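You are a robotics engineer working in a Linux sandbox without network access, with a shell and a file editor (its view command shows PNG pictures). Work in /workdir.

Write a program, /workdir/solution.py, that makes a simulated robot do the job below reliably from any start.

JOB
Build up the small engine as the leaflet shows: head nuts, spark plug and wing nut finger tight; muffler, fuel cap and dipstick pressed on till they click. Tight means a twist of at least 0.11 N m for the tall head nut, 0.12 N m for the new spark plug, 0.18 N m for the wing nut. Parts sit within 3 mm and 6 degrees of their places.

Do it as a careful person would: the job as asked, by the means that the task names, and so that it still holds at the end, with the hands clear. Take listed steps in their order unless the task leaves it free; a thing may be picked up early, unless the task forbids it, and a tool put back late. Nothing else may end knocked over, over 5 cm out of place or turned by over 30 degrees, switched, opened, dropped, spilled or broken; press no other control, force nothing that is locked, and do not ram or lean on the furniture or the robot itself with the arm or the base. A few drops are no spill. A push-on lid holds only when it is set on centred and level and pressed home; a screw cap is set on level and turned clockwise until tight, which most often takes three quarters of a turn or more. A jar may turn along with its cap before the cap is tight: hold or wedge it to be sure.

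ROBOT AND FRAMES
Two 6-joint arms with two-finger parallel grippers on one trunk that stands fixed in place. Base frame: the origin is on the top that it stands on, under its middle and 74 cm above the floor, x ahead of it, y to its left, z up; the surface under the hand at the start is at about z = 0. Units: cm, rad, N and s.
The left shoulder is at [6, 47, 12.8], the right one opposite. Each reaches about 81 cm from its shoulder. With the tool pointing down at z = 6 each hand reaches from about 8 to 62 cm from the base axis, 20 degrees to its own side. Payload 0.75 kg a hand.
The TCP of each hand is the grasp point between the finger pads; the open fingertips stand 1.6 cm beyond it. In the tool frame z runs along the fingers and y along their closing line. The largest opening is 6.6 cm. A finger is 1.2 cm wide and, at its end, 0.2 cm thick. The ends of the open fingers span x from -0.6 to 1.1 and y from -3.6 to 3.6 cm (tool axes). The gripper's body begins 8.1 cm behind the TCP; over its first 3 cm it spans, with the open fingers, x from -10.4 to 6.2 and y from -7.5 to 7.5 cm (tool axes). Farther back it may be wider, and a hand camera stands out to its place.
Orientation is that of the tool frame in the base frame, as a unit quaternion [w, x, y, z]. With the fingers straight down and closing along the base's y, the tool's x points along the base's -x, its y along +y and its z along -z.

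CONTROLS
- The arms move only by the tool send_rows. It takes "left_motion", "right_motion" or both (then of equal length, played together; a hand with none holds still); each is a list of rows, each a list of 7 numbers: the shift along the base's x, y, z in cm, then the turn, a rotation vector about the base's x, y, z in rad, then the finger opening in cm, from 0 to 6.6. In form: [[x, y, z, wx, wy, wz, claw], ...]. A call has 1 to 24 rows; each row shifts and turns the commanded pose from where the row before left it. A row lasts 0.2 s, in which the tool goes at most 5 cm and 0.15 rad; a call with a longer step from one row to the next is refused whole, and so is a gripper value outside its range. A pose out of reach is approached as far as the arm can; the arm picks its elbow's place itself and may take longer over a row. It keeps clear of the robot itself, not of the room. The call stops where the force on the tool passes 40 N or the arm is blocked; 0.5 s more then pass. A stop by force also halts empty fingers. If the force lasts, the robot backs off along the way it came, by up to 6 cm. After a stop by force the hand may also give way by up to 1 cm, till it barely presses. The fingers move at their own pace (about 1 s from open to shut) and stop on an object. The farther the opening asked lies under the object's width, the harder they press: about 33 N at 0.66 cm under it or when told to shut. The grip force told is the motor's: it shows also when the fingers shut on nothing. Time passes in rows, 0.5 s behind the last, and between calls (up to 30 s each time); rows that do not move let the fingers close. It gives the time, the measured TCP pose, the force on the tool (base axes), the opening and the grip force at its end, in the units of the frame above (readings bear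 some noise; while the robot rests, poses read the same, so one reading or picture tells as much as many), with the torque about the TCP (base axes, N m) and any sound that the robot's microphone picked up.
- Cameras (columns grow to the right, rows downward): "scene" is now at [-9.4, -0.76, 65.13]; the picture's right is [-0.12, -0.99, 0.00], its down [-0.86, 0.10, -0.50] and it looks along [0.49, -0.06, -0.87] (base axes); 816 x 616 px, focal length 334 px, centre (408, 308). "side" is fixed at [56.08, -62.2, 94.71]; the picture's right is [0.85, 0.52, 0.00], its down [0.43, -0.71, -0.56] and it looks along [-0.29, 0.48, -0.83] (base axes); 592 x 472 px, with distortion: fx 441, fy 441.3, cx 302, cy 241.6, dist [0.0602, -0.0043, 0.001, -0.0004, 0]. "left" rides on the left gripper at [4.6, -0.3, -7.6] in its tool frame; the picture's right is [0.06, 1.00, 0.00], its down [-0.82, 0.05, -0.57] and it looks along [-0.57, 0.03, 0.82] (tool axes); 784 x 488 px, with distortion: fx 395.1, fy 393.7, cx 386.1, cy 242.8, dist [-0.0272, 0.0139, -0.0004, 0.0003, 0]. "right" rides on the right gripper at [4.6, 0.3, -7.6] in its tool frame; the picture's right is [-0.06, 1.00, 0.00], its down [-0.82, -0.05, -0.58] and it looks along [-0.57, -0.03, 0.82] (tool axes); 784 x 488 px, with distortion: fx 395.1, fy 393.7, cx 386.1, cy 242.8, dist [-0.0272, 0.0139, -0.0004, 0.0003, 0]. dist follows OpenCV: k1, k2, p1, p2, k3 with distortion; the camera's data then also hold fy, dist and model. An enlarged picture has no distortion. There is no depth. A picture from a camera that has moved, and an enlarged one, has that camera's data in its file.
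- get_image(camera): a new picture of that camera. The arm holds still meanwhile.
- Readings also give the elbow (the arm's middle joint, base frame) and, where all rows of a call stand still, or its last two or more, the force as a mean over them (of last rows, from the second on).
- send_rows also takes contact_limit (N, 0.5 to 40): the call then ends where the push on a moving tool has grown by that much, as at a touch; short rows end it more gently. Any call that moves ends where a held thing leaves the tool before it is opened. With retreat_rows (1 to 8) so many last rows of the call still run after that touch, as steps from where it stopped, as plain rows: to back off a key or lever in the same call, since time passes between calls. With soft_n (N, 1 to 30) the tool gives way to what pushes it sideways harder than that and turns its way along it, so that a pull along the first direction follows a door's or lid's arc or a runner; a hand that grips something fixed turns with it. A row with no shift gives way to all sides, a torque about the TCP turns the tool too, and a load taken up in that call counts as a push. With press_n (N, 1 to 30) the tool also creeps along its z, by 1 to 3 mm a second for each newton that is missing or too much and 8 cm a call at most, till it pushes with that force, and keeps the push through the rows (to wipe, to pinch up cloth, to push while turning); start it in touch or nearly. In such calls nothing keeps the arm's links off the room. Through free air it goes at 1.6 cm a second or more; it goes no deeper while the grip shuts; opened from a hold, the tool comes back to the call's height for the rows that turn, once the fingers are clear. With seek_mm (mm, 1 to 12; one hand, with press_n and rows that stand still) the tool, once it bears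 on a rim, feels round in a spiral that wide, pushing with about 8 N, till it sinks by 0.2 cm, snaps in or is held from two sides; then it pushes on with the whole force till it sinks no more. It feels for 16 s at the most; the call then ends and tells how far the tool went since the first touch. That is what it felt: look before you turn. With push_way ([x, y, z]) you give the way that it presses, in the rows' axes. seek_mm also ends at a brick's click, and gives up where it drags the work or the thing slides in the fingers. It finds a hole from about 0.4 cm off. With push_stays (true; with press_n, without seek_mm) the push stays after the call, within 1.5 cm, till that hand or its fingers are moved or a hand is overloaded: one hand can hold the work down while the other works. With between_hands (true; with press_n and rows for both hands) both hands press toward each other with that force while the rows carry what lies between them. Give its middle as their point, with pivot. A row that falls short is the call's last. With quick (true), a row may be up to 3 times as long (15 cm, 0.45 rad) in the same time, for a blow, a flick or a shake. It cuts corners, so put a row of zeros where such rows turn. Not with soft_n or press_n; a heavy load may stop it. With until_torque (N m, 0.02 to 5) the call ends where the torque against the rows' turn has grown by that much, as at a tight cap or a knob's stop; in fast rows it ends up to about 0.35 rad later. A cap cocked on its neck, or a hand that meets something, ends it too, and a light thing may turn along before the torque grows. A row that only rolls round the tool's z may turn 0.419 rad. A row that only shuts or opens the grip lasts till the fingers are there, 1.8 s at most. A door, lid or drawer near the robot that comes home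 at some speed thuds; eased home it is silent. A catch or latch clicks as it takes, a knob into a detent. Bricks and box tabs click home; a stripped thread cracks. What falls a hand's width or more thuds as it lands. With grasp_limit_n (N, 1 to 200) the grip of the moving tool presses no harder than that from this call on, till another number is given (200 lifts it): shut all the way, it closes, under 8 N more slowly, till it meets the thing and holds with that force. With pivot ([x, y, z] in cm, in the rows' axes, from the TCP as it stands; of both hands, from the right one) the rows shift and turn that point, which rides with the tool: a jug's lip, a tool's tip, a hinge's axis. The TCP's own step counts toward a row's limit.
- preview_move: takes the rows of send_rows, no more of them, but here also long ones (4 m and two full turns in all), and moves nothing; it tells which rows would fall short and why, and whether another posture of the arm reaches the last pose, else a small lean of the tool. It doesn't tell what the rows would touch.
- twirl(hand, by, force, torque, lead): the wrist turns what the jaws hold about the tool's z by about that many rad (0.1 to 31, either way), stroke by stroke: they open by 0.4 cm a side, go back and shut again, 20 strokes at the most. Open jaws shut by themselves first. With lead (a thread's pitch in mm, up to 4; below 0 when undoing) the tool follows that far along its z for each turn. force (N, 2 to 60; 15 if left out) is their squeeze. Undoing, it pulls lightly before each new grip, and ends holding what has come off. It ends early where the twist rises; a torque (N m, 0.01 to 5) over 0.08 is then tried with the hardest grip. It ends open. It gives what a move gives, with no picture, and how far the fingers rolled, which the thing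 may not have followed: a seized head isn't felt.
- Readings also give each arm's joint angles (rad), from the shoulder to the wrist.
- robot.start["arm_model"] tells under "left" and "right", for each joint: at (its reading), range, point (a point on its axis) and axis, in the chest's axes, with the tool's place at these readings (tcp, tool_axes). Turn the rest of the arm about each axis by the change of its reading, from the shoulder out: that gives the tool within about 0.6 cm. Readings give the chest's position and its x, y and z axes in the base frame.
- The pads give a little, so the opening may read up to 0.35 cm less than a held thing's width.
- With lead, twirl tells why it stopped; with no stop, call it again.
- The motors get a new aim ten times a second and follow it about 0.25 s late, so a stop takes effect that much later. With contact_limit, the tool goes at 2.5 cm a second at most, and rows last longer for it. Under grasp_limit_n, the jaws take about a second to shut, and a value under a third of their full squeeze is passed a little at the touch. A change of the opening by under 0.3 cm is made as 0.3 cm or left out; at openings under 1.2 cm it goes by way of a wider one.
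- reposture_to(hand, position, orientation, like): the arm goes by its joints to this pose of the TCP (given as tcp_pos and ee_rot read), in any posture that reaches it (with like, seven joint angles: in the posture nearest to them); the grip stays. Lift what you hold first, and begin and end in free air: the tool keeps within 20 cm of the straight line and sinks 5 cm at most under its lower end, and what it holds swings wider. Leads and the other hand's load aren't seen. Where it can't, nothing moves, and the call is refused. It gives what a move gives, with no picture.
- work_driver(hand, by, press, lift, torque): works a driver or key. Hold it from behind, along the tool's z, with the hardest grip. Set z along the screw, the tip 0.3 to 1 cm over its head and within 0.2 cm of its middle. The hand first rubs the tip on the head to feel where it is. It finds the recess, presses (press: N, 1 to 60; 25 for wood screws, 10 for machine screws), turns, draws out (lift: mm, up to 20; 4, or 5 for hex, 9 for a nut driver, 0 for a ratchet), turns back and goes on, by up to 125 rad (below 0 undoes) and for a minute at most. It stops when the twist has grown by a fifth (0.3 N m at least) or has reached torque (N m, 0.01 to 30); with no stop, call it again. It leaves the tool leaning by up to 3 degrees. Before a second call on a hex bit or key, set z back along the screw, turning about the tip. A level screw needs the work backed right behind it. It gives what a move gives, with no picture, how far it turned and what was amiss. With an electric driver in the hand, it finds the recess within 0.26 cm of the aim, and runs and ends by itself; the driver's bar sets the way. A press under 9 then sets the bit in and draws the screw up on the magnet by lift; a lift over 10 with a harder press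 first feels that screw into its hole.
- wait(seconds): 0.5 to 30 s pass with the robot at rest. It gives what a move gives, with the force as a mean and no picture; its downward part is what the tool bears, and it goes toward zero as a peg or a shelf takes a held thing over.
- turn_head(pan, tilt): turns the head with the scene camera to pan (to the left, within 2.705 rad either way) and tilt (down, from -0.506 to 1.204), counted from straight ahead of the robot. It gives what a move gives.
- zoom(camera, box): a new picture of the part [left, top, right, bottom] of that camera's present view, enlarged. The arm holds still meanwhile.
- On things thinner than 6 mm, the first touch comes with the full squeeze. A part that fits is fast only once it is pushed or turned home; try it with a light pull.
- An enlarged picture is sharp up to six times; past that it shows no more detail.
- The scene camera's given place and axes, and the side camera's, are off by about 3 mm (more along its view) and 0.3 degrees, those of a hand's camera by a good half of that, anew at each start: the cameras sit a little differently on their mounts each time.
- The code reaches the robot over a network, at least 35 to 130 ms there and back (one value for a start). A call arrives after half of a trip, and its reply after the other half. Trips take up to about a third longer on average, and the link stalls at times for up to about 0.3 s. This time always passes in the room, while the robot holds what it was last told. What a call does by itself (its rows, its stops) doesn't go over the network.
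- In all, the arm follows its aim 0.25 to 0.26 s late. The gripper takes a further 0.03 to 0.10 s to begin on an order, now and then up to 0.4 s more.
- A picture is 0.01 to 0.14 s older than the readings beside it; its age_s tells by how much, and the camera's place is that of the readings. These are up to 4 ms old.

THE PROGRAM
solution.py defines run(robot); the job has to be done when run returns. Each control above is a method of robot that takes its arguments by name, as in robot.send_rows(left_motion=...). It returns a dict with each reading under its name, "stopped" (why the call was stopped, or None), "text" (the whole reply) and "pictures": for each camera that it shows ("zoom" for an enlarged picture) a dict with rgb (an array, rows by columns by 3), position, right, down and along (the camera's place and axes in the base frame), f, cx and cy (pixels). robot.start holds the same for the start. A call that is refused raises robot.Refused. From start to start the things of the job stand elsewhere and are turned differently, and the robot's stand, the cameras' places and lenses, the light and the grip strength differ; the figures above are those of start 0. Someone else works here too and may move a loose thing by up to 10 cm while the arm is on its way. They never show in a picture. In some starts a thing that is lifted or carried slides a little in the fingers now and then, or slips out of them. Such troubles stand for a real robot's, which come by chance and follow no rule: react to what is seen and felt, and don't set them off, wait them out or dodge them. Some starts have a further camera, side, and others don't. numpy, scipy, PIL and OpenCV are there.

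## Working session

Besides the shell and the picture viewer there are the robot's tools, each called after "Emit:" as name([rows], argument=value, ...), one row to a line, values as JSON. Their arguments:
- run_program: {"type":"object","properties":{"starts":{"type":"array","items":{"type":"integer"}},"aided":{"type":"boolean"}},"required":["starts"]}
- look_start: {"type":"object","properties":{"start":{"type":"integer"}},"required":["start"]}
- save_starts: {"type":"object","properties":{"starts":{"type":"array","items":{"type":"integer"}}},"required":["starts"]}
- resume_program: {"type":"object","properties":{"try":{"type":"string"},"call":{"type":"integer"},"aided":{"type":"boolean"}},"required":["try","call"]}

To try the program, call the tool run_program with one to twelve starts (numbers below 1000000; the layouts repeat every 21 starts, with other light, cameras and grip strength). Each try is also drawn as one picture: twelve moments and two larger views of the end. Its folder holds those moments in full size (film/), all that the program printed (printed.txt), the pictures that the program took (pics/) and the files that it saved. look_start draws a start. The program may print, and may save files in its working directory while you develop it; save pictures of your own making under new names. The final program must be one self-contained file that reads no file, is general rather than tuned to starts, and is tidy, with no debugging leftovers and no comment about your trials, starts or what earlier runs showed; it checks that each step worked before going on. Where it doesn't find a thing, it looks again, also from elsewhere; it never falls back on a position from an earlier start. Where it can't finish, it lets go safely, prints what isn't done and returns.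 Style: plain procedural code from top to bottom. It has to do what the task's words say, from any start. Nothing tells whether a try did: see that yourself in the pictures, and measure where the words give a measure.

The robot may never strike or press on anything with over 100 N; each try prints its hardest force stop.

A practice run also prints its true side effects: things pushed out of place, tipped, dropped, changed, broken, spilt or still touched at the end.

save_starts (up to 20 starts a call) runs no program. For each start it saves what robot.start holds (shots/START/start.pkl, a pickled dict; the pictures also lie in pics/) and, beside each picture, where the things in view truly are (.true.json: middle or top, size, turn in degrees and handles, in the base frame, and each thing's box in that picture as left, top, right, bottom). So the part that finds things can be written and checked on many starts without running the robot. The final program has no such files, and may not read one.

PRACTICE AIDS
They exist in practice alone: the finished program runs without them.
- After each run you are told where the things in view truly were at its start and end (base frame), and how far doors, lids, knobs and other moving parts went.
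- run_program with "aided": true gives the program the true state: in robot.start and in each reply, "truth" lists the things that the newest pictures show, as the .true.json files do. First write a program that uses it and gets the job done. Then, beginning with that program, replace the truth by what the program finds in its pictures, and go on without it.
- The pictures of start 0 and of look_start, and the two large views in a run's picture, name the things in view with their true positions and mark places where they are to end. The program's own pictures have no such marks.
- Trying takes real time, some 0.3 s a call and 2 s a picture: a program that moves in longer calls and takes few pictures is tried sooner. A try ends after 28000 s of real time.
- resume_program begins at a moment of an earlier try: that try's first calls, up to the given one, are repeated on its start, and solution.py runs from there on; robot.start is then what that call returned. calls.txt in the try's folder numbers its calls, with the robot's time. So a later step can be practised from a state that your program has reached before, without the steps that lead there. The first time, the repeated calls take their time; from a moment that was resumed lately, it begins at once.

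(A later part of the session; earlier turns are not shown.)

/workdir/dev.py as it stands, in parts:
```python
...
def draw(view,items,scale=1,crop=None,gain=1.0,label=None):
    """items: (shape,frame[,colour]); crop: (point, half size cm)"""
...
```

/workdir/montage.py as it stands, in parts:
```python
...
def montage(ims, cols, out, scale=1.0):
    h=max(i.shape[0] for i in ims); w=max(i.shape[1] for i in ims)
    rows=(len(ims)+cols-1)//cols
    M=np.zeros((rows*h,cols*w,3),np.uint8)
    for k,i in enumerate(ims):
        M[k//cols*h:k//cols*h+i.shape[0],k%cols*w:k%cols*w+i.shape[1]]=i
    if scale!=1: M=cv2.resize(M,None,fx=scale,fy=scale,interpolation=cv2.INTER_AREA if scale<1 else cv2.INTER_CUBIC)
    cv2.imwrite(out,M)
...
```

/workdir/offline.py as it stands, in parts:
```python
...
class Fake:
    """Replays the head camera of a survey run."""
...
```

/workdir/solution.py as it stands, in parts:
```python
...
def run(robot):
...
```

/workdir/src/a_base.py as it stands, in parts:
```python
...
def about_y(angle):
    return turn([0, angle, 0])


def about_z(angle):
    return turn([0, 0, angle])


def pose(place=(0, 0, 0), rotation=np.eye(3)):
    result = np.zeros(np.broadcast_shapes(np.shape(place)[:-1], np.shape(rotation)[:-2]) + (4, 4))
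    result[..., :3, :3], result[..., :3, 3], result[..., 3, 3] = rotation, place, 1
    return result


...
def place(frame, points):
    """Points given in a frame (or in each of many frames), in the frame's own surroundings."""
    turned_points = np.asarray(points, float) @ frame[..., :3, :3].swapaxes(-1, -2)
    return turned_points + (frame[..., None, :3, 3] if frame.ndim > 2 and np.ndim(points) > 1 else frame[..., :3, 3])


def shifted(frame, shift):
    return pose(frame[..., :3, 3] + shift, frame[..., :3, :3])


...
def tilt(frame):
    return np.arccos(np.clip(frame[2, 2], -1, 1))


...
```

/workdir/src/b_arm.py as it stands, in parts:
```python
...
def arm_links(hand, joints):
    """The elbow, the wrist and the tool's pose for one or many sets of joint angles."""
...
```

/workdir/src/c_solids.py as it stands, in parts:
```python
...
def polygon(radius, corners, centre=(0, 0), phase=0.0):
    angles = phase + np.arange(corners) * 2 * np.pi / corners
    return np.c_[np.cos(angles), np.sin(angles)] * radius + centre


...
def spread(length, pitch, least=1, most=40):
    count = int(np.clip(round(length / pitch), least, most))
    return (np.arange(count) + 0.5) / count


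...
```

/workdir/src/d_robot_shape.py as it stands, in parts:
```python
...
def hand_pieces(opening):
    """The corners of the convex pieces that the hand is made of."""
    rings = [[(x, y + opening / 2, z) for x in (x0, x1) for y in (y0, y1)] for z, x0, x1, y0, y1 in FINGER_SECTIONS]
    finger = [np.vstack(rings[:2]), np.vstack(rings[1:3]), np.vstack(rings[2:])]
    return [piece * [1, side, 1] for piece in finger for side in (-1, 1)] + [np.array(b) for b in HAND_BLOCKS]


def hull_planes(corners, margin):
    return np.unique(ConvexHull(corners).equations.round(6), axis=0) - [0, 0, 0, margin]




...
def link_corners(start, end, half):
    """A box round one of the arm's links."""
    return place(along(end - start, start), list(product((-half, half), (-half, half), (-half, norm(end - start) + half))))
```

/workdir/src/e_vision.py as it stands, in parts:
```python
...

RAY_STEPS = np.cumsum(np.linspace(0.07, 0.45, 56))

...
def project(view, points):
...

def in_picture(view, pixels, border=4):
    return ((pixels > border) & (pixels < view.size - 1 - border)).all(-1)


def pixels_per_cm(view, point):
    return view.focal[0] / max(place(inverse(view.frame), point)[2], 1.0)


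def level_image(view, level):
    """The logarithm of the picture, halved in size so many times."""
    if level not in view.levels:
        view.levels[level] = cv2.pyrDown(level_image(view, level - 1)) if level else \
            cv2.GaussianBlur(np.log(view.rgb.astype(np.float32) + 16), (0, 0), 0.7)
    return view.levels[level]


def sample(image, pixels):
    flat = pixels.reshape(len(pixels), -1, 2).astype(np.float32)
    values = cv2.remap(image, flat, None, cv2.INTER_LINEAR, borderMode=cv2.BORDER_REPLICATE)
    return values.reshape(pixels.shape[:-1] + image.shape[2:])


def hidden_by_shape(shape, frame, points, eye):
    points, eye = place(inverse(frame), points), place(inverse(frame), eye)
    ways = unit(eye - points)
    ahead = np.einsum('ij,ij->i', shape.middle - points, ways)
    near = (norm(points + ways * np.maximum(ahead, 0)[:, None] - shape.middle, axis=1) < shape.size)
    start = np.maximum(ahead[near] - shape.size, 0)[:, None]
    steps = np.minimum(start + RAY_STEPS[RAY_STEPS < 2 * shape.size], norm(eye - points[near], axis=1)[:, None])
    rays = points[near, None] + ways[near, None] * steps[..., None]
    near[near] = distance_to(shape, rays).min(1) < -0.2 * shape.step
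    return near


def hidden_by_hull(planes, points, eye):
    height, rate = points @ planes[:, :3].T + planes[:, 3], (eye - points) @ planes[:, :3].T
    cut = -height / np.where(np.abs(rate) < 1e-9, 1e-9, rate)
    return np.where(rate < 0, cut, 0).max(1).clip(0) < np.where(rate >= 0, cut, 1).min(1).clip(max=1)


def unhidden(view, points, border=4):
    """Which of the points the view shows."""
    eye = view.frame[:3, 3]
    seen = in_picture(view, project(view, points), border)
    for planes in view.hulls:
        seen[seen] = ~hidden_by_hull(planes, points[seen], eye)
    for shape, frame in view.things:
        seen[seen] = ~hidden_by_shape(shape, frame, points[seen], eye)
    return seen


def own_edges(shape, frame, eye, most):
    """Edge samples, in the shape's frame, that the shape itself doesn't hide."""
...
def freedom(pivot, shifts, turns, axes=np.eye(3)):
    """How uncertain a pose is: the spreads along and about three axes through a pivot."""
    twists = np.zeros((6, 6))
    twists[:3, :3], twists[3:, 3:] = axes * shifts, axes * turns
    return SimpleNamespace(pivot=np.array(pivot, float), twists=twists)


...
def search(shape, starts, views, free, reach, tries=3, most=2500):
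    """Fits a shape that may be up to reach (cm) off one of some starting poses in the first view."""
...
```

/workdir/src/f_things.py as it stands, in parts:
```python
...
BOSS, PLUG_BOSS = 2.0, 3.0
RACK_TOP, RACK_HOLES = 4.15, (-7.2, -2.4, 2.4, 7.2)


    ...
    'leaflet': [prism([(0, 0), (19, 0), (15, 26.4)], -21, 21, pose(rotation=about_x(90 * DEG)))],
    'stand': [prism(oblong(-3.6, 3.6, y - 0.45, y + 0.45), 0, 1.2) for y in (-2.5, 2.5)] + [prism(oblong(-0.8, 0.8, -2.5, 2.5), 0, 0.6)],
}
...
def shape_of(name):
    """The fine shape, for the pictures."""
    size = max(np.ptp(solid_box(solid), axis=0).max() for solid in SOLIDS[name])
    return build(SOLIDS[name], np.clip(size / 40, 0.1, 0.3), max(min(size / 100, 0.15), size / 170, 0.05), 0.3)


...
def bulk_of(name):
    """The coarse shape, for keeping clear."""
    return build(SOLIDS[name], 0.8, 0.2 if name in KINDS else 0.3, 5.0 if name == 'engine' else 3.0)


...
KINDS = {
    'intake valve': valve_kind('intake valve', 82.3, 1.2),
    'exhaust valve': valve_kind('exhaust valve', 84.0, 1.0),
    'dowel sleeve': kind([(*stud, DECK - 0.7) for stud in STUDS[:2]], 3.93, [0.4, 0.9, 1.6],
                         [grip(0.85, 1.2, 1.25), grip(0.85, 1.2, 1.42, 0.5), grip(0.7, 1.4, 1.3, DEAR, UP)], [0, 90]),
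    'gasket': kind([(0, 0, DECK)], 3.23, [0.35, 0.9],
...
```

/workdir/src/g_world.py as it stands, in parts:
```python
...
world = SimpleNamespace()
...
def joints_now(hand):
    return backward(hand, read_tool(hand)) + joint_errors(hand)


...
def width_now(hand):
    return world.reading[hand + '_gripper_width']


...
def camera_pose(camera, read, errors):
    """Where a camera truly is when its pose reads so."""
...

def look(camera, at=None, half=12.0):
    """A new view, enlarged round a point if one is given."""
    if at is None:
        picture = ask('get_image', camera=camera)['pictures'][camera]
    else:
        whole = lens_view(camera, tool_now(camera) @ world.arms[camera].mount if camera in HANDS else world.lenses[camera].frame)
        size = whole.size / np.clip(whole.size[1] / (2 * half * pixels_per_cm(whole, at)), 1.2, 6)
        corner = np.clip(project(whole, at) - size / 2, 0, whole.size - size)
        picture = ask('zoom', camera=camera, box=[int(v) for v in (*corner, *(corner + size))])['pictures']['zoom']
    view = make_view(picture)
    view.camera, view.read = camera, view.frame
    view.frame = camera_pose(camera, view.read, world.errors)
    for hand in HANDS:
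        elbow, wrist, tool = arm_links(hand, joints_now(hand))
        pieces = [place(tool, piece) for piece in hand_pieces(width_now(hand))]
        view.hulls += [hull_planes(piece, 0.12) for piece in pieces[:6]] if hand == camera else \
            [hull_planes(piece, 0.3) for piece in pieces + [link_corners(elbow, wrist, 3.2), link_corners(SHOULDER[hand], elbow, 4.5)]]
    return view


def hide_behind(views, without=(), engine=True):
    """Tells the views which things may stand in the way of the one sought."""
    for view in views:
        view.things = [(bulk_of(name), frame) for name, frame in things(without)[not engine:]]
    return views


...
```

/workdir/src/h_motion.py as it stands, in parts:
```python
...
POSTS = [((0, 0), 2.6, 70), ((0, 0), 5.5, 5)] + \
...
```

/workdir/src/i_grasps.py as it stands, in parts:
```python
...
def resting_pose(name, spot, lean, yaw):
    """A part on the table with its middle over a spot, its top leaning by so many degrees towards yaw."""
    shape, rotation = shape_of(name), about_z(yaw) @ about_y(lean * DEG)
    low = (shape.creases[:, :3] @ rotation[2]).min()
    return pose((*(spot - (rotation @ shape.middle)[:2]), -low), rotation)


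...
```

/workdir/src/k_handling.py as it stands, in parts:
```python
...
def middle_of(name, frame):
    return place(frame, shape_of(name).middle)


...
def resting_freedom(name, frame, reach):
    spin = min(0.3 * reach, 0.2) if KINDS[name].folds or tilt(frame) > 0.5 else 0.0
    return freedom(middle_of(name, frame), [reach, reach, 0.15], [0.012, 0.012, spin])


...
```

View /workdir/v/a.png

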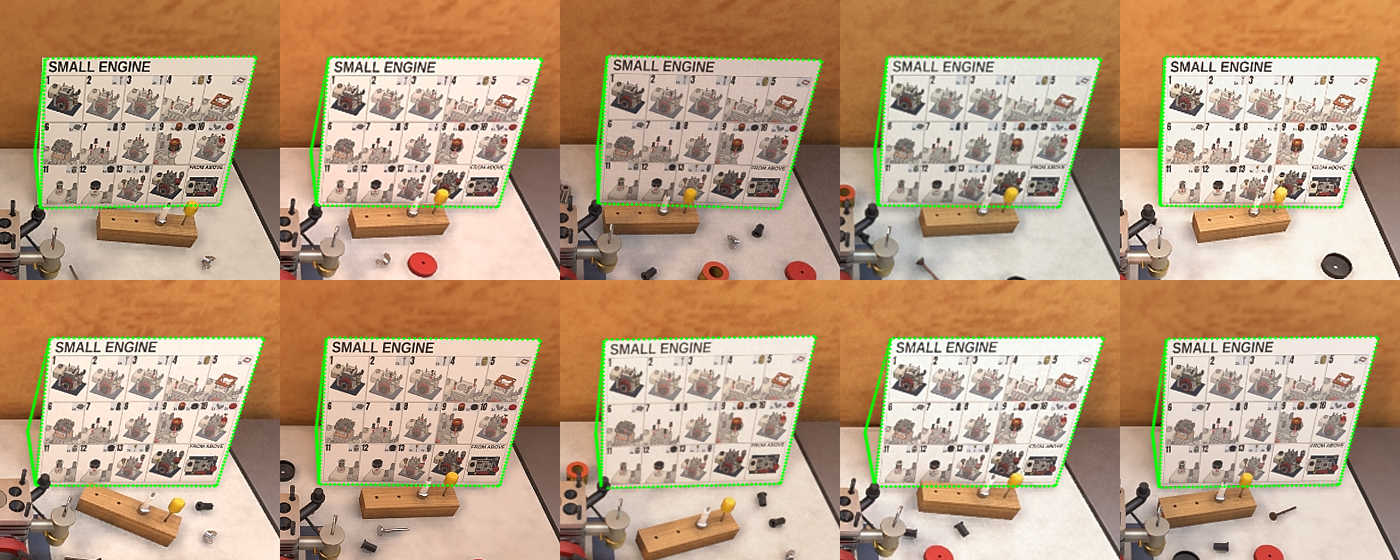

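```bash
cd /workdir && python3 - <<'EOF'
s=open('src/e_vision.py').read()
s=s.replace("RAY_STEPS = np.cumsum(np.linspace(0.07, 0.45, 56))","RAY_STEPS = np.cumsum(np.r_[np.linspace(0.07, 0.45, 40), np.linspace(0.5, 1.0, 40)])")
s=s.replace("def hidden_by_shape(shape, frame, points, eye):","def hidden_by_shape(shape, frame, points, eye, margin=0.0):")
s=s.replace("- shape.middle, axis=1) < shape.size)","- shape.middle, axis=1) < shape.size + margin)")
s=s.replace(".min(1) < -0.2 * shape.step",".min(1) < margin - 0.2 * shape.step")
s=s.replace("""def unhidden(view, points, border=4):
    \"\"\"Which of the points the view shows.\"\"\"""","""def unhidden(view, points, margin=0.0):
    \"\"\"Which of the points the view shows.\"\"\"""")
s=s.replace("seen = in_picture(view, project(view, points), border)","seen = in_picture(view, project(view, points))")
s=s.replace("~hidden_by_hull(planes, points[seen], eye)","~hidden_by_hull(planes - [0, 0, 0, margin], points[seen], eye)")
s=s.replace("~hidden_by_shape(shape, frame, points[seen], eye)","~hidden_by_shape(shape, frame, points[seen], eye, margin)")
s=s.replace("""def in_picture(view, pixels, border=4):
    return ((pixels > border) & (pixels < view.size - 1 - border)).all(-1)
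""","""def in_picture(view, pixels):
    return ((pixels > 4) & (pixels < view.size - 5)).all(-1)
""")
open('src/e_vision.py','w').write(s)
s=open('src/i_grasps.py').read()
s=s.replace("about_z(yaw) @ about_y(lean * DEG)\n","about_z(yaw) @ about_y(lean * DEG) @ about_z(90 * DEG)\n")
open('src/i_grasps.py','w').write(s)
EOF
cat > t_edge.py <<'EOF'
from offline import *
print([(t['tilt'],t['centre'][2]) for k in range(20) for f in glob.glob(f'/workdir/shots/{k}/pics/000_scene.true.json') for t in json.load(open(f))['things'] if t['name']=='wing nut'])
G=np.mgrid[-6:68:.15,-60:60:.15]; P=np.dstack([G[0],G[1],0*G[0]])
ims=[]
for k in (0,3,4,7):
    f=Fake(k); M=np.zeros(G[0].shape,np.float32)
    for x in (10,30,55):
      for y in (-40,0,40):
        v=look('scene',np.array([x,y,0.]),19); px=project(v,P); ok=in_picture(v,px)
        s=pixels_per_cm(v,np.array([x,y,0.]))
        im=level_image(v,0); g=np.sqrt((cv2.Sobel(im,-1,1,0)**2+cv2.Sobel(im,-1,0,1)**2).sum(-1))/8
        M[ok]=sample(g,px)[ok]
    print(s,np.percentile(M[100:300,300:500],[50,75,90]))
    ims.append(cv2.applyColorMap(np.clip(M[::-1,::-1]*255/.1,0,255).astype(np.uint8),cv2.COLORMAP_INFERNO))
montage(ims,2,'v/a.png')
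EOF
python3 t_edge.py
```

```text
[(90, 0.8), (90, 0.8), (90, 0.8), (90, 0.8), (90, 0.8), (90, 0.8), (90, 0.8), (90, 0.8), (90, 0.7), (90, 0.8), (90, 0.8), (90, 0.7), (90, 0.8), (90, 0.8), (90, 0.7), (90, 0.8), (90, 0.8), (90, 0.8), (90, 0.8), (90, 0.8)]
16.23336649927645 [0.01 0.05 0.14]
16.281949047754104 [0.01 0.04 0.12]
16.144701159413838 [0.01 0.03 0.12]
16.314599065342442 [0.01 0.04 0.12]
```

View /workdir/v/a.png

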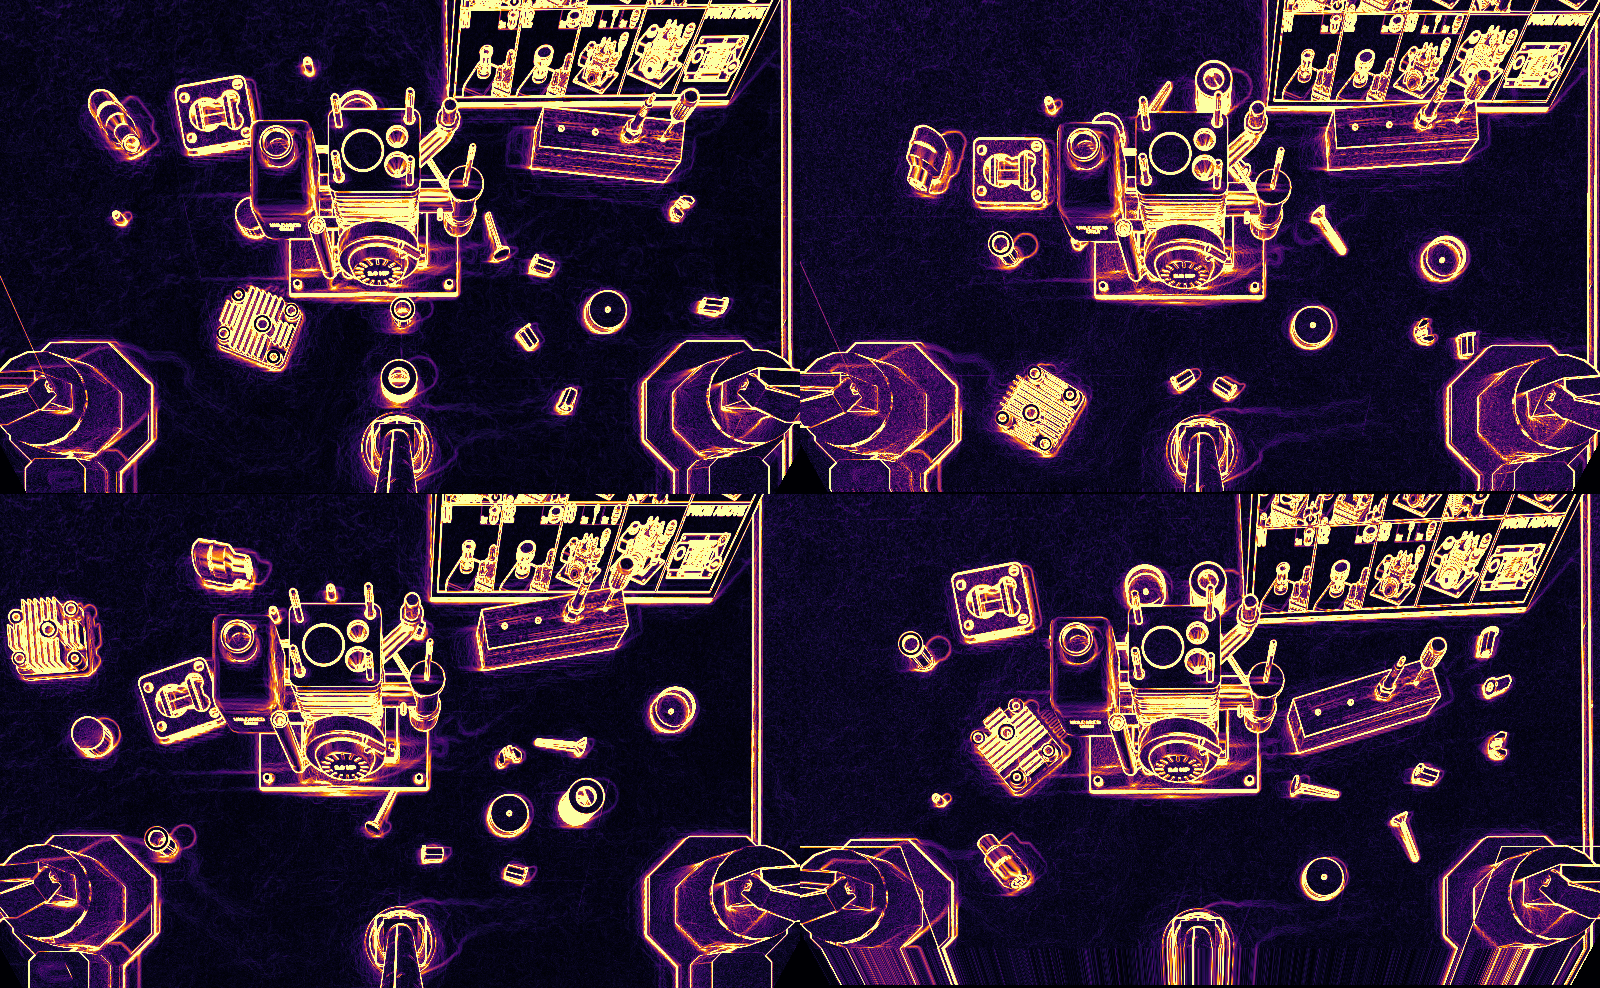

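```bash
cd /workdir && python3 - <<'EOF'
s=open('src/g_world.py').read()
s=s.replace("""    view.frame = camera_pose(camera, view.read, world.errors)
    for hand in HANDS:
        elbow, wrist, tool = arm_links(hand, joints_now(hand))
        pieces = [place(tool, piece) for piece in hand_pieces(width_now(hand))]
        view.hulls += [hull_planes(piece, 0.12) for piece in pieces[:6]] if hand == camera else \\
            [hull_planes(piece, 0.3) for piece in pieces + [link_corners(elbow, wrist, 3.2), link_corners(SHOULDER[hand], elbow, 4.5)]]
    return view
""","""    view.frame = camera_pose(camera, view.read, world.errors)
    view.hulls = POST_HULLS + [hull for hand in HANDS for hull in arm_hulls(hand, joints_now(hand), hand == camera)]
    return view
""")
s=s.replace('''def look(camera, at=None''','''def arm_hulls(hand, joints, own):
    """What of an arm stands in the way of a view; of its own camera's, only the fingers do."""
    elbow, wrist, tool = arm_links(hand, joints)
    pieces = [place(tool, piece) for piece in hand_pieces(width_now(hand))]
    links = [link_corners(elbow, wrist, 3.2), link_corners(SHOULDER[hand], elbow, 4.5)]
    return [hull_planes(piece, 0.12 if own else 0.3) for piece in (pieces[:6] if own else pieces + links)]


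def look(camera, at=None''')
open('src/g_world.py','w').write(s)
s=open('src/h_motion.py').read()
posts='''POSTS = [((0, 0), 2.6, 70), ((0, 0), 5.5, 5)] + \\
    [(SHOULDER[hand][:2], radius, top) for hand in HANDS for radius, top in ((10.2, 2.2), (7.0, 17))]
'''
assert posts in s
s=s.replace(posts,'')
open('src/h_motion.py','w').write(s)
s=open('src/d_robot_shape.py').read()
s=s.rstrip('\n')+'\n\n\n'+posts+'''POST_HULLS = [hull_planes([(*corner, z) for corner in polygon(radius, 12, at) for z in (0, min(top, 40))], 0.3)
              for at, radius, top in POSTS]
'''
open('src/d_robot_shape.py','w').write(s)
EOF
cat > src/l_survey.py <<'EOF'


# ---------------------------------------------------------------- finding the things on the table

TABLE_LOW, TABLE_HIGH, CELL = np.array([-1.0, -60.0]), np.array([65.0, 60.0]), 0.2


def on_table(view, pixels):
    lens = [[view.focal[0], 0, view.centre[0]], [0, view.focal[1], view.centre[1]], [0, 0, 1]]
    rays = cv2.undistortPoints(pixels[:, None].astype(float), np.array(lens), view.dist)[:, 0]
    rays = np.c_[rays, np.ones(len(rays))] @ view.frame[:3, :3].T
    return view.frame[:3, 3] + rays * (view.frame[2, 3] / np.maximum(-rays[:, 2:], 1e-3))


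def blobs_in(view):
    """Clusters of sharp edges that no known thing accounts for, each as points on the table."""
    image = level_image(view, 0)
    steep = norm(np.dstack([cv2.Sobel(image, -1, 1, 0), cv2.Sobel(image, -1, 0, 1)]), axis=-1) > 0.6
    steep[0, 0] = True
    points = on_table(view, np.argwhere(steep)[:, ::-1])[:, :2]
    cells = np.unique(((points[((points > TABLE_LOW) & (points < TABLE_HIGH)).all(1)] - TABLE_LOW) / CELL).astype(int), axis=0)
    points = np.c_[TABLE_LOW + (cells + 0.5) * CELL, np.zeros(len(cells))]
    seen = unhidden(hide_behind([view])[0], points, 0.5)
    marks = np.zeros(((TABLE_HIGH - TABLE_LOW) / CELL + 1).astype(int), np.uint8)
    marks[tuple(cells[seen].T)] = 1
    labels = cv2.connectedComponents(cv2.dilate(marks, np.ones((4, 4))))[1][tuple(cells.T)] * seen
    blobs = [points[labels == label] for label in np.unique(labels[seen])]
    return sorted((blob for blob in blobs if len(blob) > 7), key=lambda blob: -len(blob))


def centre_of(blob):
    return (blob.min(0) + blob.max(0)) / 2


def resting_poses(name, view, point):
    """The ways in which a thing could rest so that its middle is seen at a point of the table."""
    shape, eye, poses = shape_of(name), view.frame[:3, 3], []
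    folds, rests = (KINDS[name].folds, KINDS[name].rests) if name in KINDS else (2, [0])
    for lean in rests:
        period = 2 * np.pi if lean % 180 else 2 * np.pi / folds if folds else 0.01
        for yaw in period * spread(period * shape.size, 0.45, 1, 48):
            frame = shifted(resting_pose(name, np.zeros(2), lean, yaw), UP * STAND_TOP * (name == 'gasket'))
            poses.append(shifted(frame, (point + (eye - point) * middle_of(name, frame)[2] / eye[2]) * [1, 1, 0]))
    return poses


def tint_of(name, frame, view):
    """A thing's colour against the table's: how much brighter and how much redder it is."""
    shape, image = shape_of(name), level_image(view, 1)
    inside = np.argwhere(shape.grid[::3, ::3, ::3] < 0) * 3 * shape.step + shape.low
    around = middle_of(name, frame) * [1, 1, 0] + np.c_[polygon(shape.size + 2.5, 60), np.zeros(60)]
    colours = []
    for points in (place(frame, inside[::1 + len(inside) // 300]), around):
        points = points[unhidden(view, points) | (np.arange(len(points)) == 0)]
        colours.append(np.median(sample(image, project(view, points) / 2), 0))
    red, green, blue = colours[0] - colours[1]
    return np.array([(red + green + blue) / 3, red - (green + blue) / 2])


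def identify(blob, view, names):
    """Fits each of some kinds of things to a blob; gives the fits with their merit, the best first."""
    point, eye, results = centre_of(blob), view.frame[:3, 3], []
    radius = norm(blob - point, axis=1).max()
    for name in names:
        shape = shape_of(name)
        if 0.3 < shape.size / radius < 2.2:
            starts = resting_poses(name, view, point)
            reach = max(abs(radius - shape.size), 1.0) + 0.3
            result = search(shape, starts, [view], resting_freedom(name, starts[-1], reach), reach, 3, 500)
            result.name = name
            result.covered = hidden_by_shape(bulk_of(name), result.frame, blob, eye, 0.3).mean()
            result.shown = result.count / len(own_edges(shape, result.frame, eye, 500))
            result.tint = tint_of(name, result.frame, view)
            result.merit = result.score * result.covered ** 0.5
            results.append(result)
    return sorted(results, key=lambda result: -result.merit)
EOF
python3 - <<'EOF'
s=open('/workdir/src/f_things.py').read()
s=s.replace("RACK_TOP, RACK_HOLES = 4.15, (-7.2, -2.4, 2.4, 7.2)\n","STAND_TOP, RACK_TOP, RACK_HOLES = 1.2, 4.15, (-7.2, -2.4, 2.4, 7.2)\n")
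s=s.replace("y + 0.45), 0, 1.2) for y","y + 0.45), 0, STAND_TOP) for y")
open('/workdir/src/f_things.py','w').write(s)
s=open('/workdir/src/k_handling.py').read()
s=s.replace("if KINDS[name].folds or tilt(frame) > 0.5 else 0.0","if name not in KINDS or KINDS[name].folds or tilt(frame) > 0.5 else 0.0")
open('/workdir/src/k_handling.py','w').write(s)
EOF
cat > t_blob.py <<'EOF'
from offline import *
def leaflet():
    v=look('scene'); hide_behind([v])
    R=max((search(shape_of('leaflet'),[pose((50,y,0),about_z(a*DEG)) for a in range(-20,21,5)],[v],freedom((55,y,10),[6,6,.1],[.002,.002,.1]),10,3,600) for y in (-40,-25)),key=lambda r:r.score)
    world.furniture=[('leaflet',R.frame)]
if __name__=='__main__':
  for k in map(int,sys.argv[1:]):
    f=Fake(k); leaflet(); v=look('scene'); t=time.time(); B=blobs_in(v); print(k,len(B),round(time.time()-t,1)); ims=[]
    for b in B:
        c=centre_of(b); t=time.time()
        z=look('scene',c,9); bs=[q for q in blobs_in(z) if norm(q-c,axis=1).min()<max(1.5,norm(b-c,axis=1).max())]
        if not bs: print('  none',c,len(b)); continue
        R=identify(bs[0],z,list(KINDS)+['rack'])
        tr=[t_['name'] for t_ in f.truth.values() if norm(np.array(t_['centre'])-c)<3.5]
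        print(' ',c[:2].round(),len(b),len(bs[0]),tr,f'{time.time()-t:.1f}s',*[f'| {r.name} {r.score:.2f} {r.covered:.2f} {r.shown:.2f} {r.tint.round(1)}' for r in R[:2]])
        if R: ims.append(draw(z,[(shape_of(R[0].name),R[0].frame)],crop=(middle_of(R[0].name,R[0].frame),shape_of(R[0].name).size+1,170),label=R[0].name))
    montage(ims,8,'v/a.png')
EOF
python3 t_blob.py 0
```

```text
0 27 0.4Traceback (most recent call last):
  File "/workdir/t_blob.py", line 13, in <module>
    R=identify(bs[0],z,list(KINDS)+['rack'])
  File "/workdir/src/l_survey.py", line 73, in identify
    result.tint = tint_of(name, result.frame, view)
                  ~~~~~~~^^^^^^^^^^^^^^^^^^^^^^^^^^
  File "/workdir/src/l_survey.py", line 55, in tint_of
    colours.append(np.median(sample(image, project(view, points) / 2), 0))
                             ~~~~~~^^^^^^^^^^^^^^^^^^^^^^^^^^^^^^^^^^
  File "/workdir/src/e_vision.py", line 46, in sample
    flat = pixels.reshape(len(pixels), -1, 2).astype(np.float32)
           ~~~~~~~~~~~~~~^^^^^^^^^^^^^^^^^^^^
ValueError: cannot reshape array of size 0 into shape (0,newaxis,2)
```

View /workdir/v/a.png

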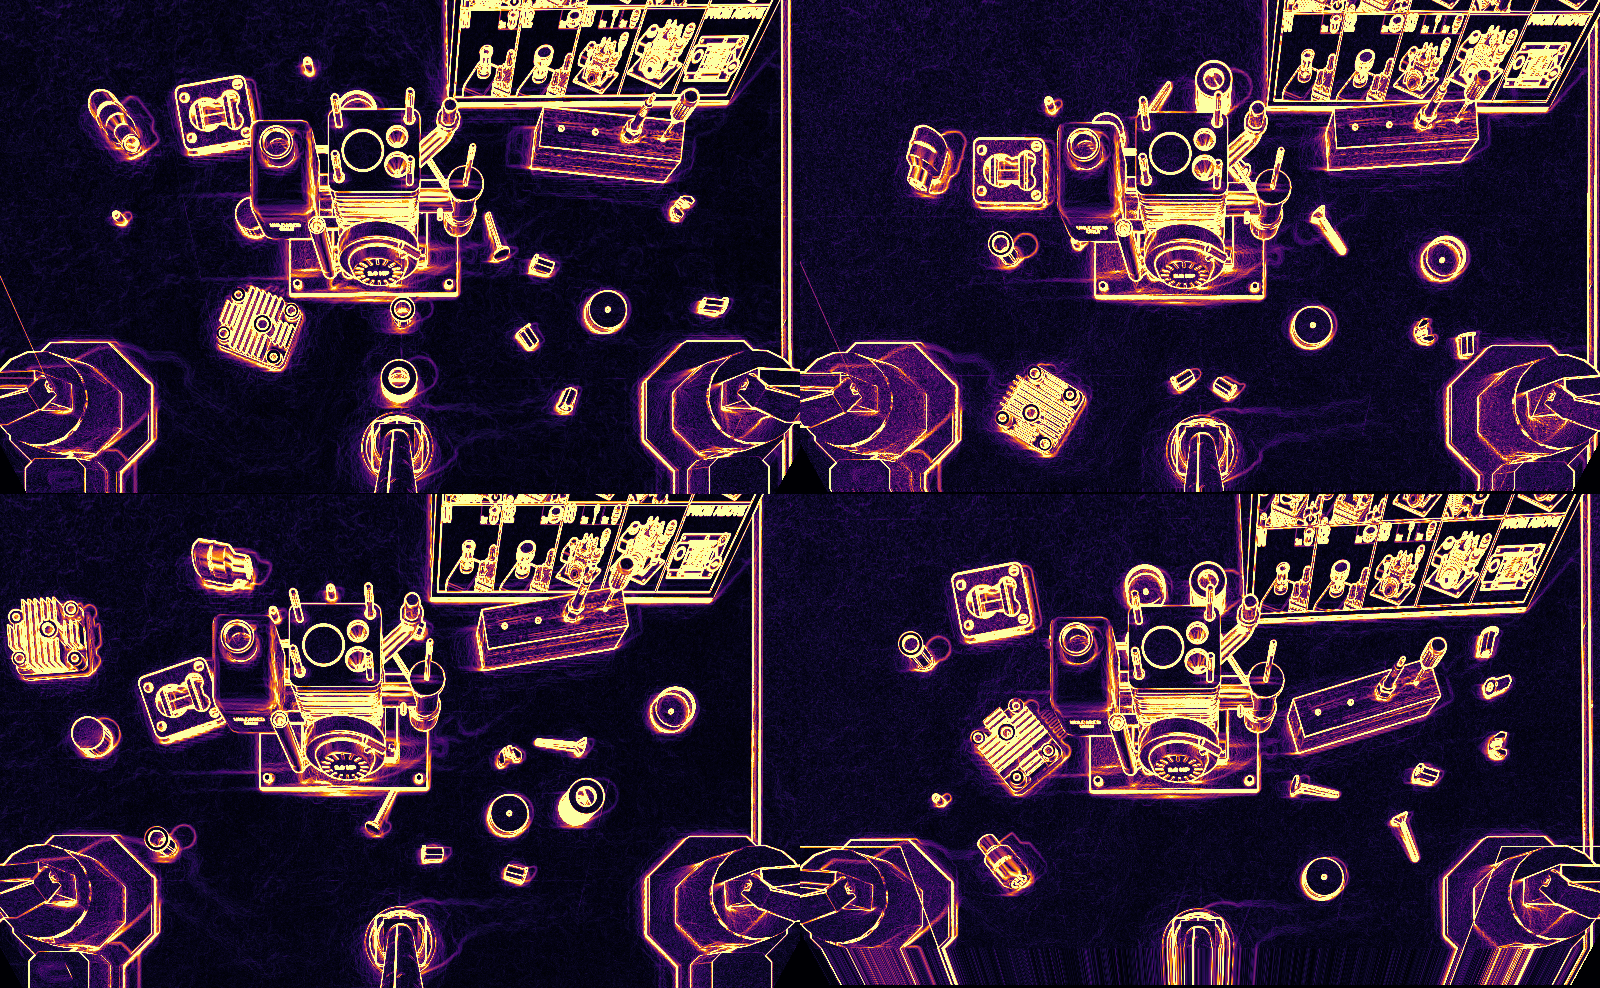

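```bash
cd /workdir && python3 - <<'EOF'
s=open('src/l_survey.py').read()
s=s.replace("TABLE_LOW, TABLE_HIGH, CELL = np.array([-1.0, -60.0]), np.array([65.0, 60.0]), 0.2\n","""CELL = 0.2


def steep_pixels(view):
    image = level_image(view, 0)
    return np.uint8(norm(np.dstack([cv2.Sobel(image, -1, 1, 0), cv2.Sobel(image, -1, 0, 1)]), axis=-1) > 0.6)


def table_corners(view):
    \"\"\"The near right and the far left corner of the top in reach; its sides show as long straight edges.\"\"\"
    x, y = np.mgrid[-1:75:0.5, -70:70:0.5]
    grid = np.dstack([x, y, 0 * x])
    seen = unhidden(hide_behind([view])[0], grid.reshape(-1, 3), 0.5).reshape(x.shape)
    steep = seen * sample(cv2.dilate(steep_pixels(view), np.ones((3, 3))), project(view, grid))
    xs, ys = (values[steep.sum(axis) > 0.7 * seen.sum(axis).clip(40)] for values, axis in ((x[:, 0], 1), (y[0], 0)))
    return np.array([[-1, ys[ys < -40].max(initial=-70) + 0.5], [xs[xs > 55].min(initial=75) - 0.5, ys[ys > 40].min(initial=70) - 0.5]])
""")
a=s.index("    image = level_image(view, 0)\n    steep = norm(np.dstack([cv2.Sobel(image, -1, 1, 0), cv2.Sobel(image, -1, 0, 1)]), axis=-1) > 0.6\n    steep[0, 0]")
b=s.index("    marks[tuple")
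s=s[:a]+"""    low, high = world.table
    points = on_table(view, np.vstack([np.argwhere(steep_pixels(view))[:, ::-1], (0, 0)]))[:, :2]
    cells = np.unique(((points[((points > low) & (points < high)).all(1)] - low) / CELL).astype(int), axis=0)
    points = np.c_[low + (cells + 0.5) * CELL, np.zeros(len(cells))]
    seen = unhidden(hide_behind([view])[0], points, 0.5)
    marks = np.zeros(((high - low) / CELL + 1).astype(int), np.uint8)
"""+s[b:]
s=s.replace("np.argwhere(shape.grid[::3, ::3, ::3] < 0) * 3 *","np.argwhere(shape.grid < 0) *")
open('src/l_survey.py','w').write(s)
s=open('t_blob.py').read()
s=s.replace("world.furniture=[('leaflet',R.frame)]","world.furniture=[('leaflet',R.frame)]; world.table=table_corners(v); print(world.table.ravel(),world.engine[:2,3])")
open('t_blob.py','w').write(s)
EOF
python3 t_blob.py 0
```

```text
[ -1.  -56.5  71.5  62. ] [32.18  2.86]
0 26 0.3
  [19. 21.] 2472 2066 ['cylinder head'] 4.9s | head 0.73 0.99 1.00 [-0.5 -0. ] | gasket 0.27 0.65 1.00 [-0.3 -0. ]
  [ 46. -29.] 1794 1671 [] 1.9s | rack 0.67 0.53 1.00 [-0.4  0.4] | gasket 0.32 0.27 1.00 [-0.4  0.3]
  [50. 28.] 1211 1374 ['copper head gasket'] 4.5s | gasket 0.71 0.69 0.96 [-1.  1.] | exhaust valve 0.66 0.12 0.53 [-1.2  0.1]
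  [49. 42.] 633 600 [] 3.8s | muffler 0.68 0.92 1.00 [-0.8  0.2] | fuel cap 0.36 0.57 1.00 [-0.7  0.1]
  [ 21. -31.] 409 262 ['air cleaner lid'] 3.4s | lid 0.84 0.96 1.00 [-0.6  0.8] | pan 0.51 0.97 1.01 [-0.6  0.8]
  [ 22. -47.] 294 203 ['tall head nut'] 2.9s | head nut 0.84 0.82 1.00 [-1.2 -0. ] | spark plug 0.26 0.85 1.01 [-0.7 -0.1]
  [  8. -25.] 268 153 ['tall head nut'] 2.6s | head nut 0.70 0.95 1.00 [-1. -0.] | dowel sleeve 0.42 0.35 1.00 [-0.9 -0.1]
  [35. 23.] 261 170 [] 4.5s | fuel cap 0.59 0.98 0.60 [-1.2  0. ] | pan 0.38 1.00 0.62 [-1.2  0. ]
  [ 18. -19.] 246 167 ['tall head nut'] 2.2s | head nut 0.69 0.75 1.13 [-0.7 -0.1] | strainer 0.27 0.99 1.16 [-0.5 -0.1]
  [ 32. -15.] 233 240 ['intake valve'] 4.3s | intake valve 0.75 0.89 1.00 [-0.4  0.1] | exhaust valve 0.53 0.83 1.00 [-0.5  0.1]
  [ 28. -21.] 225 178 ['tall head nut'] 2.7s | head nut 0.74 0.80 1.00 [-1. -0.] | strainer 0.30 0.99 1.00 [-0.7 -0. ]
  [ 37. -42.] 171 201 ['wing nut'] 2.6s | wing nut 0.61 0.86 1.00 [-0.4  0.1] | dowel sleeve 0.46 0.45 1.00 [-0.5  0.1]
  [ 12. -40.] 155 79 [] 3.5s | strainer 0.50 0.22 0.85 [-0.8 -0.1] | pan 0.36 0.33 0.28 [-0.8 -0.1]
  [54.  6.] 109 145 [] 3.5s | pan 0.65 1.00 0.40 [-1.3 -0.1] | lid 0.59 1.00 0.35 [-1.3 -0.1]
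  [35. 42.] 89 87 ['dowel sleeve'] 1.0s | dowel sleeve 0.60 0.87 1.00 [-0.5  0.3] | wing nut 0.20 0.80 1.00 [-0.4  0.2]
  [58. 14.] 66 87 ['dowel sleeve'] 1.3s | dowel sleeve 0.71 0.90 1.00 [-0.5  0.3] | wing nut 0.21 0.89 1.01 [-0.5  0.2]
  [23.  5.] 64 23 [] 0.6s | wing nut 0.17 0.61 1.00 [-0.3  0. ] | dowel sleeve 0.24 0.17 0.77 [-1.5 -0. ]
  [  3. -37.] 56 32 [] 1.0s | head nut 0.26 0.91 1.00 [-0.1  0. ] | dowel sleeve 0.33 0.50 0.71 [-1. -0.]
  [ 49. -25.] 36 26 [] 0.4s | dowel sleeve 0.27 1.00 1.00 [0.1 0. ]
  none [ 2.9 36.5  0. ] 34
  none [15.8 42.2  0. ] 34
  [ 22. -31.] 34 20 ['air cleaner lid'] 0.2s | dowel sleeve 0.22 1.00 1.00 [-0.6  0.8]
  [44. -7.] 32 11 ['exhaust valve'] 1.5s | fuel cap 0.28 0.82 0.75 [-0.1  0. ] | head nut 0.73 0.09 0.17 [-1.2  0. ]
  [55. -7.] 27 142 [] 5.6s | rack 0.29 0.99 0.66 [-0. -0.] | exhaust valve 0.59 0.16 0.74 [ 0. -0.]
  [46. 12.] 12 15 [] 0.2s
  none [10. 37.  0.] 9
```

```bash
cd /workdir && python3 - <<'EOF'
s=open('src/d_robot_shape.py').read()
s=s.replace("""POST_HULLS = [hull_planes([(*corner, z) for corner in polygon(radius, 12, at) for z in (0, min(top, 40))], 0.3)
              for at, radius, top in POSTS]""","""POST_HULLS = [hull_planes([(*corner, z) for corner in polygon(radius, 12, at) for z in (0, top)], 0.3) for at, radius, top in POSTS[1:]]""")
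open('src/d_robot_shape.py','w').write(s)
EOF
cat > t_prof.py <<'EOF'
from t_blob import *
import cProfile,pstats
f=Fake(3); leaflet()
for n in SOLIDS: shape_of(n); bulk_of(n)
c=np.array([33,-19,0.]); z=look('scene',c,9); b=[q for q in blobs_in(z) if norm(q-c,axis=1).min()<2][0]
cProfile.run("identify(b,z,list(KINDS))",'/tmp/p'); pstats.Stats('/tmp/p').sort_stats('cumtime').print_stats(22)
import resource; print(resource.getrusage(0).ru_maxrss/1e3, sum(shape_of(n).grid.nbytes+bulk_of(n).grid.nbytes for n in SOLIDS)/1e6)
EOF
python3 t_prof.py | cut -c1-130 | tail -28
```

```text
   List reduced from 210 to 22 due to restriction <22>

   ncalls  tottime  percall  cumtime  percall filename:lineno(function)
        1    0.000    0.000    4.359    4.359 {built-in method builtins.exec}
        1    0.000    0.000    4.359    4.359 <string>:1(<module>)
        1    0.001    0.001    4.359    4.359 /workdir/src/l_survey.py:73(identify)
       14    0.008    0.001    4.187    0.299 /workdir/src/e_vision.py:217(search)
      629    0.005    0.000    2.623    0.004 /workdir/src/e_vision.py:91(visible_edges)
      657    0.140    0.000    1.737    0.003 /workdir/src/e_vision.py:69(unhidden)
     1971    0.279    0.000    1.214    0.001 /workdir/src/e_vision.py:51(hidden_by_shape)
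    19053    0.506    0.000    1.064    0.000 /workdir/src/e_vision.py:63(hidden_by_hull)
      643    0.035    0.000    0.969    0.002 /workdir/src/e_vision.py:80(own_edges)
     2614    0.246    0.000    0.849    0.000 /workdir/src/c_solids.py:137(distance_to)
    60941    0.740    0.000    0.740    0.000 {method 'reduce' of 'numpy.ufunc' objects}
       41    0.033    0.001    0.720    0.018 /workdir/src/e_vision.py:144(fit)
      547    0.022    0.000    0.581    0.001 /workdir/src/e_vision.py:190(slide_scores)
     1921    0.046    0.000    0.515    0.000 /workdir/src/e_vision.py:136(edge_rates)
     1634    0.012    0.000    0.477    0.000 /workdir/src/e_vision.py:211(amounts_for_shift)
      547    0.471    0.001    0.471    0.001 {matchTemplate}
    10037    0.248    0.000    0.450    0.000 /workdir/src/e_vision.py:18(project)
     2614    0.368    0.000    0.368    0.000 {built-in method scipy.ndimage._nd_image.geometric_transform}
    22119    0.009    0.000    0.266    0.000 {method 'min' of 'numpy.ndarray' objects}
    19602    0.008    0.000    0.239    0.000 {method 'max' of 'numpy.ndarray' objects}


261.164 64.21722
```

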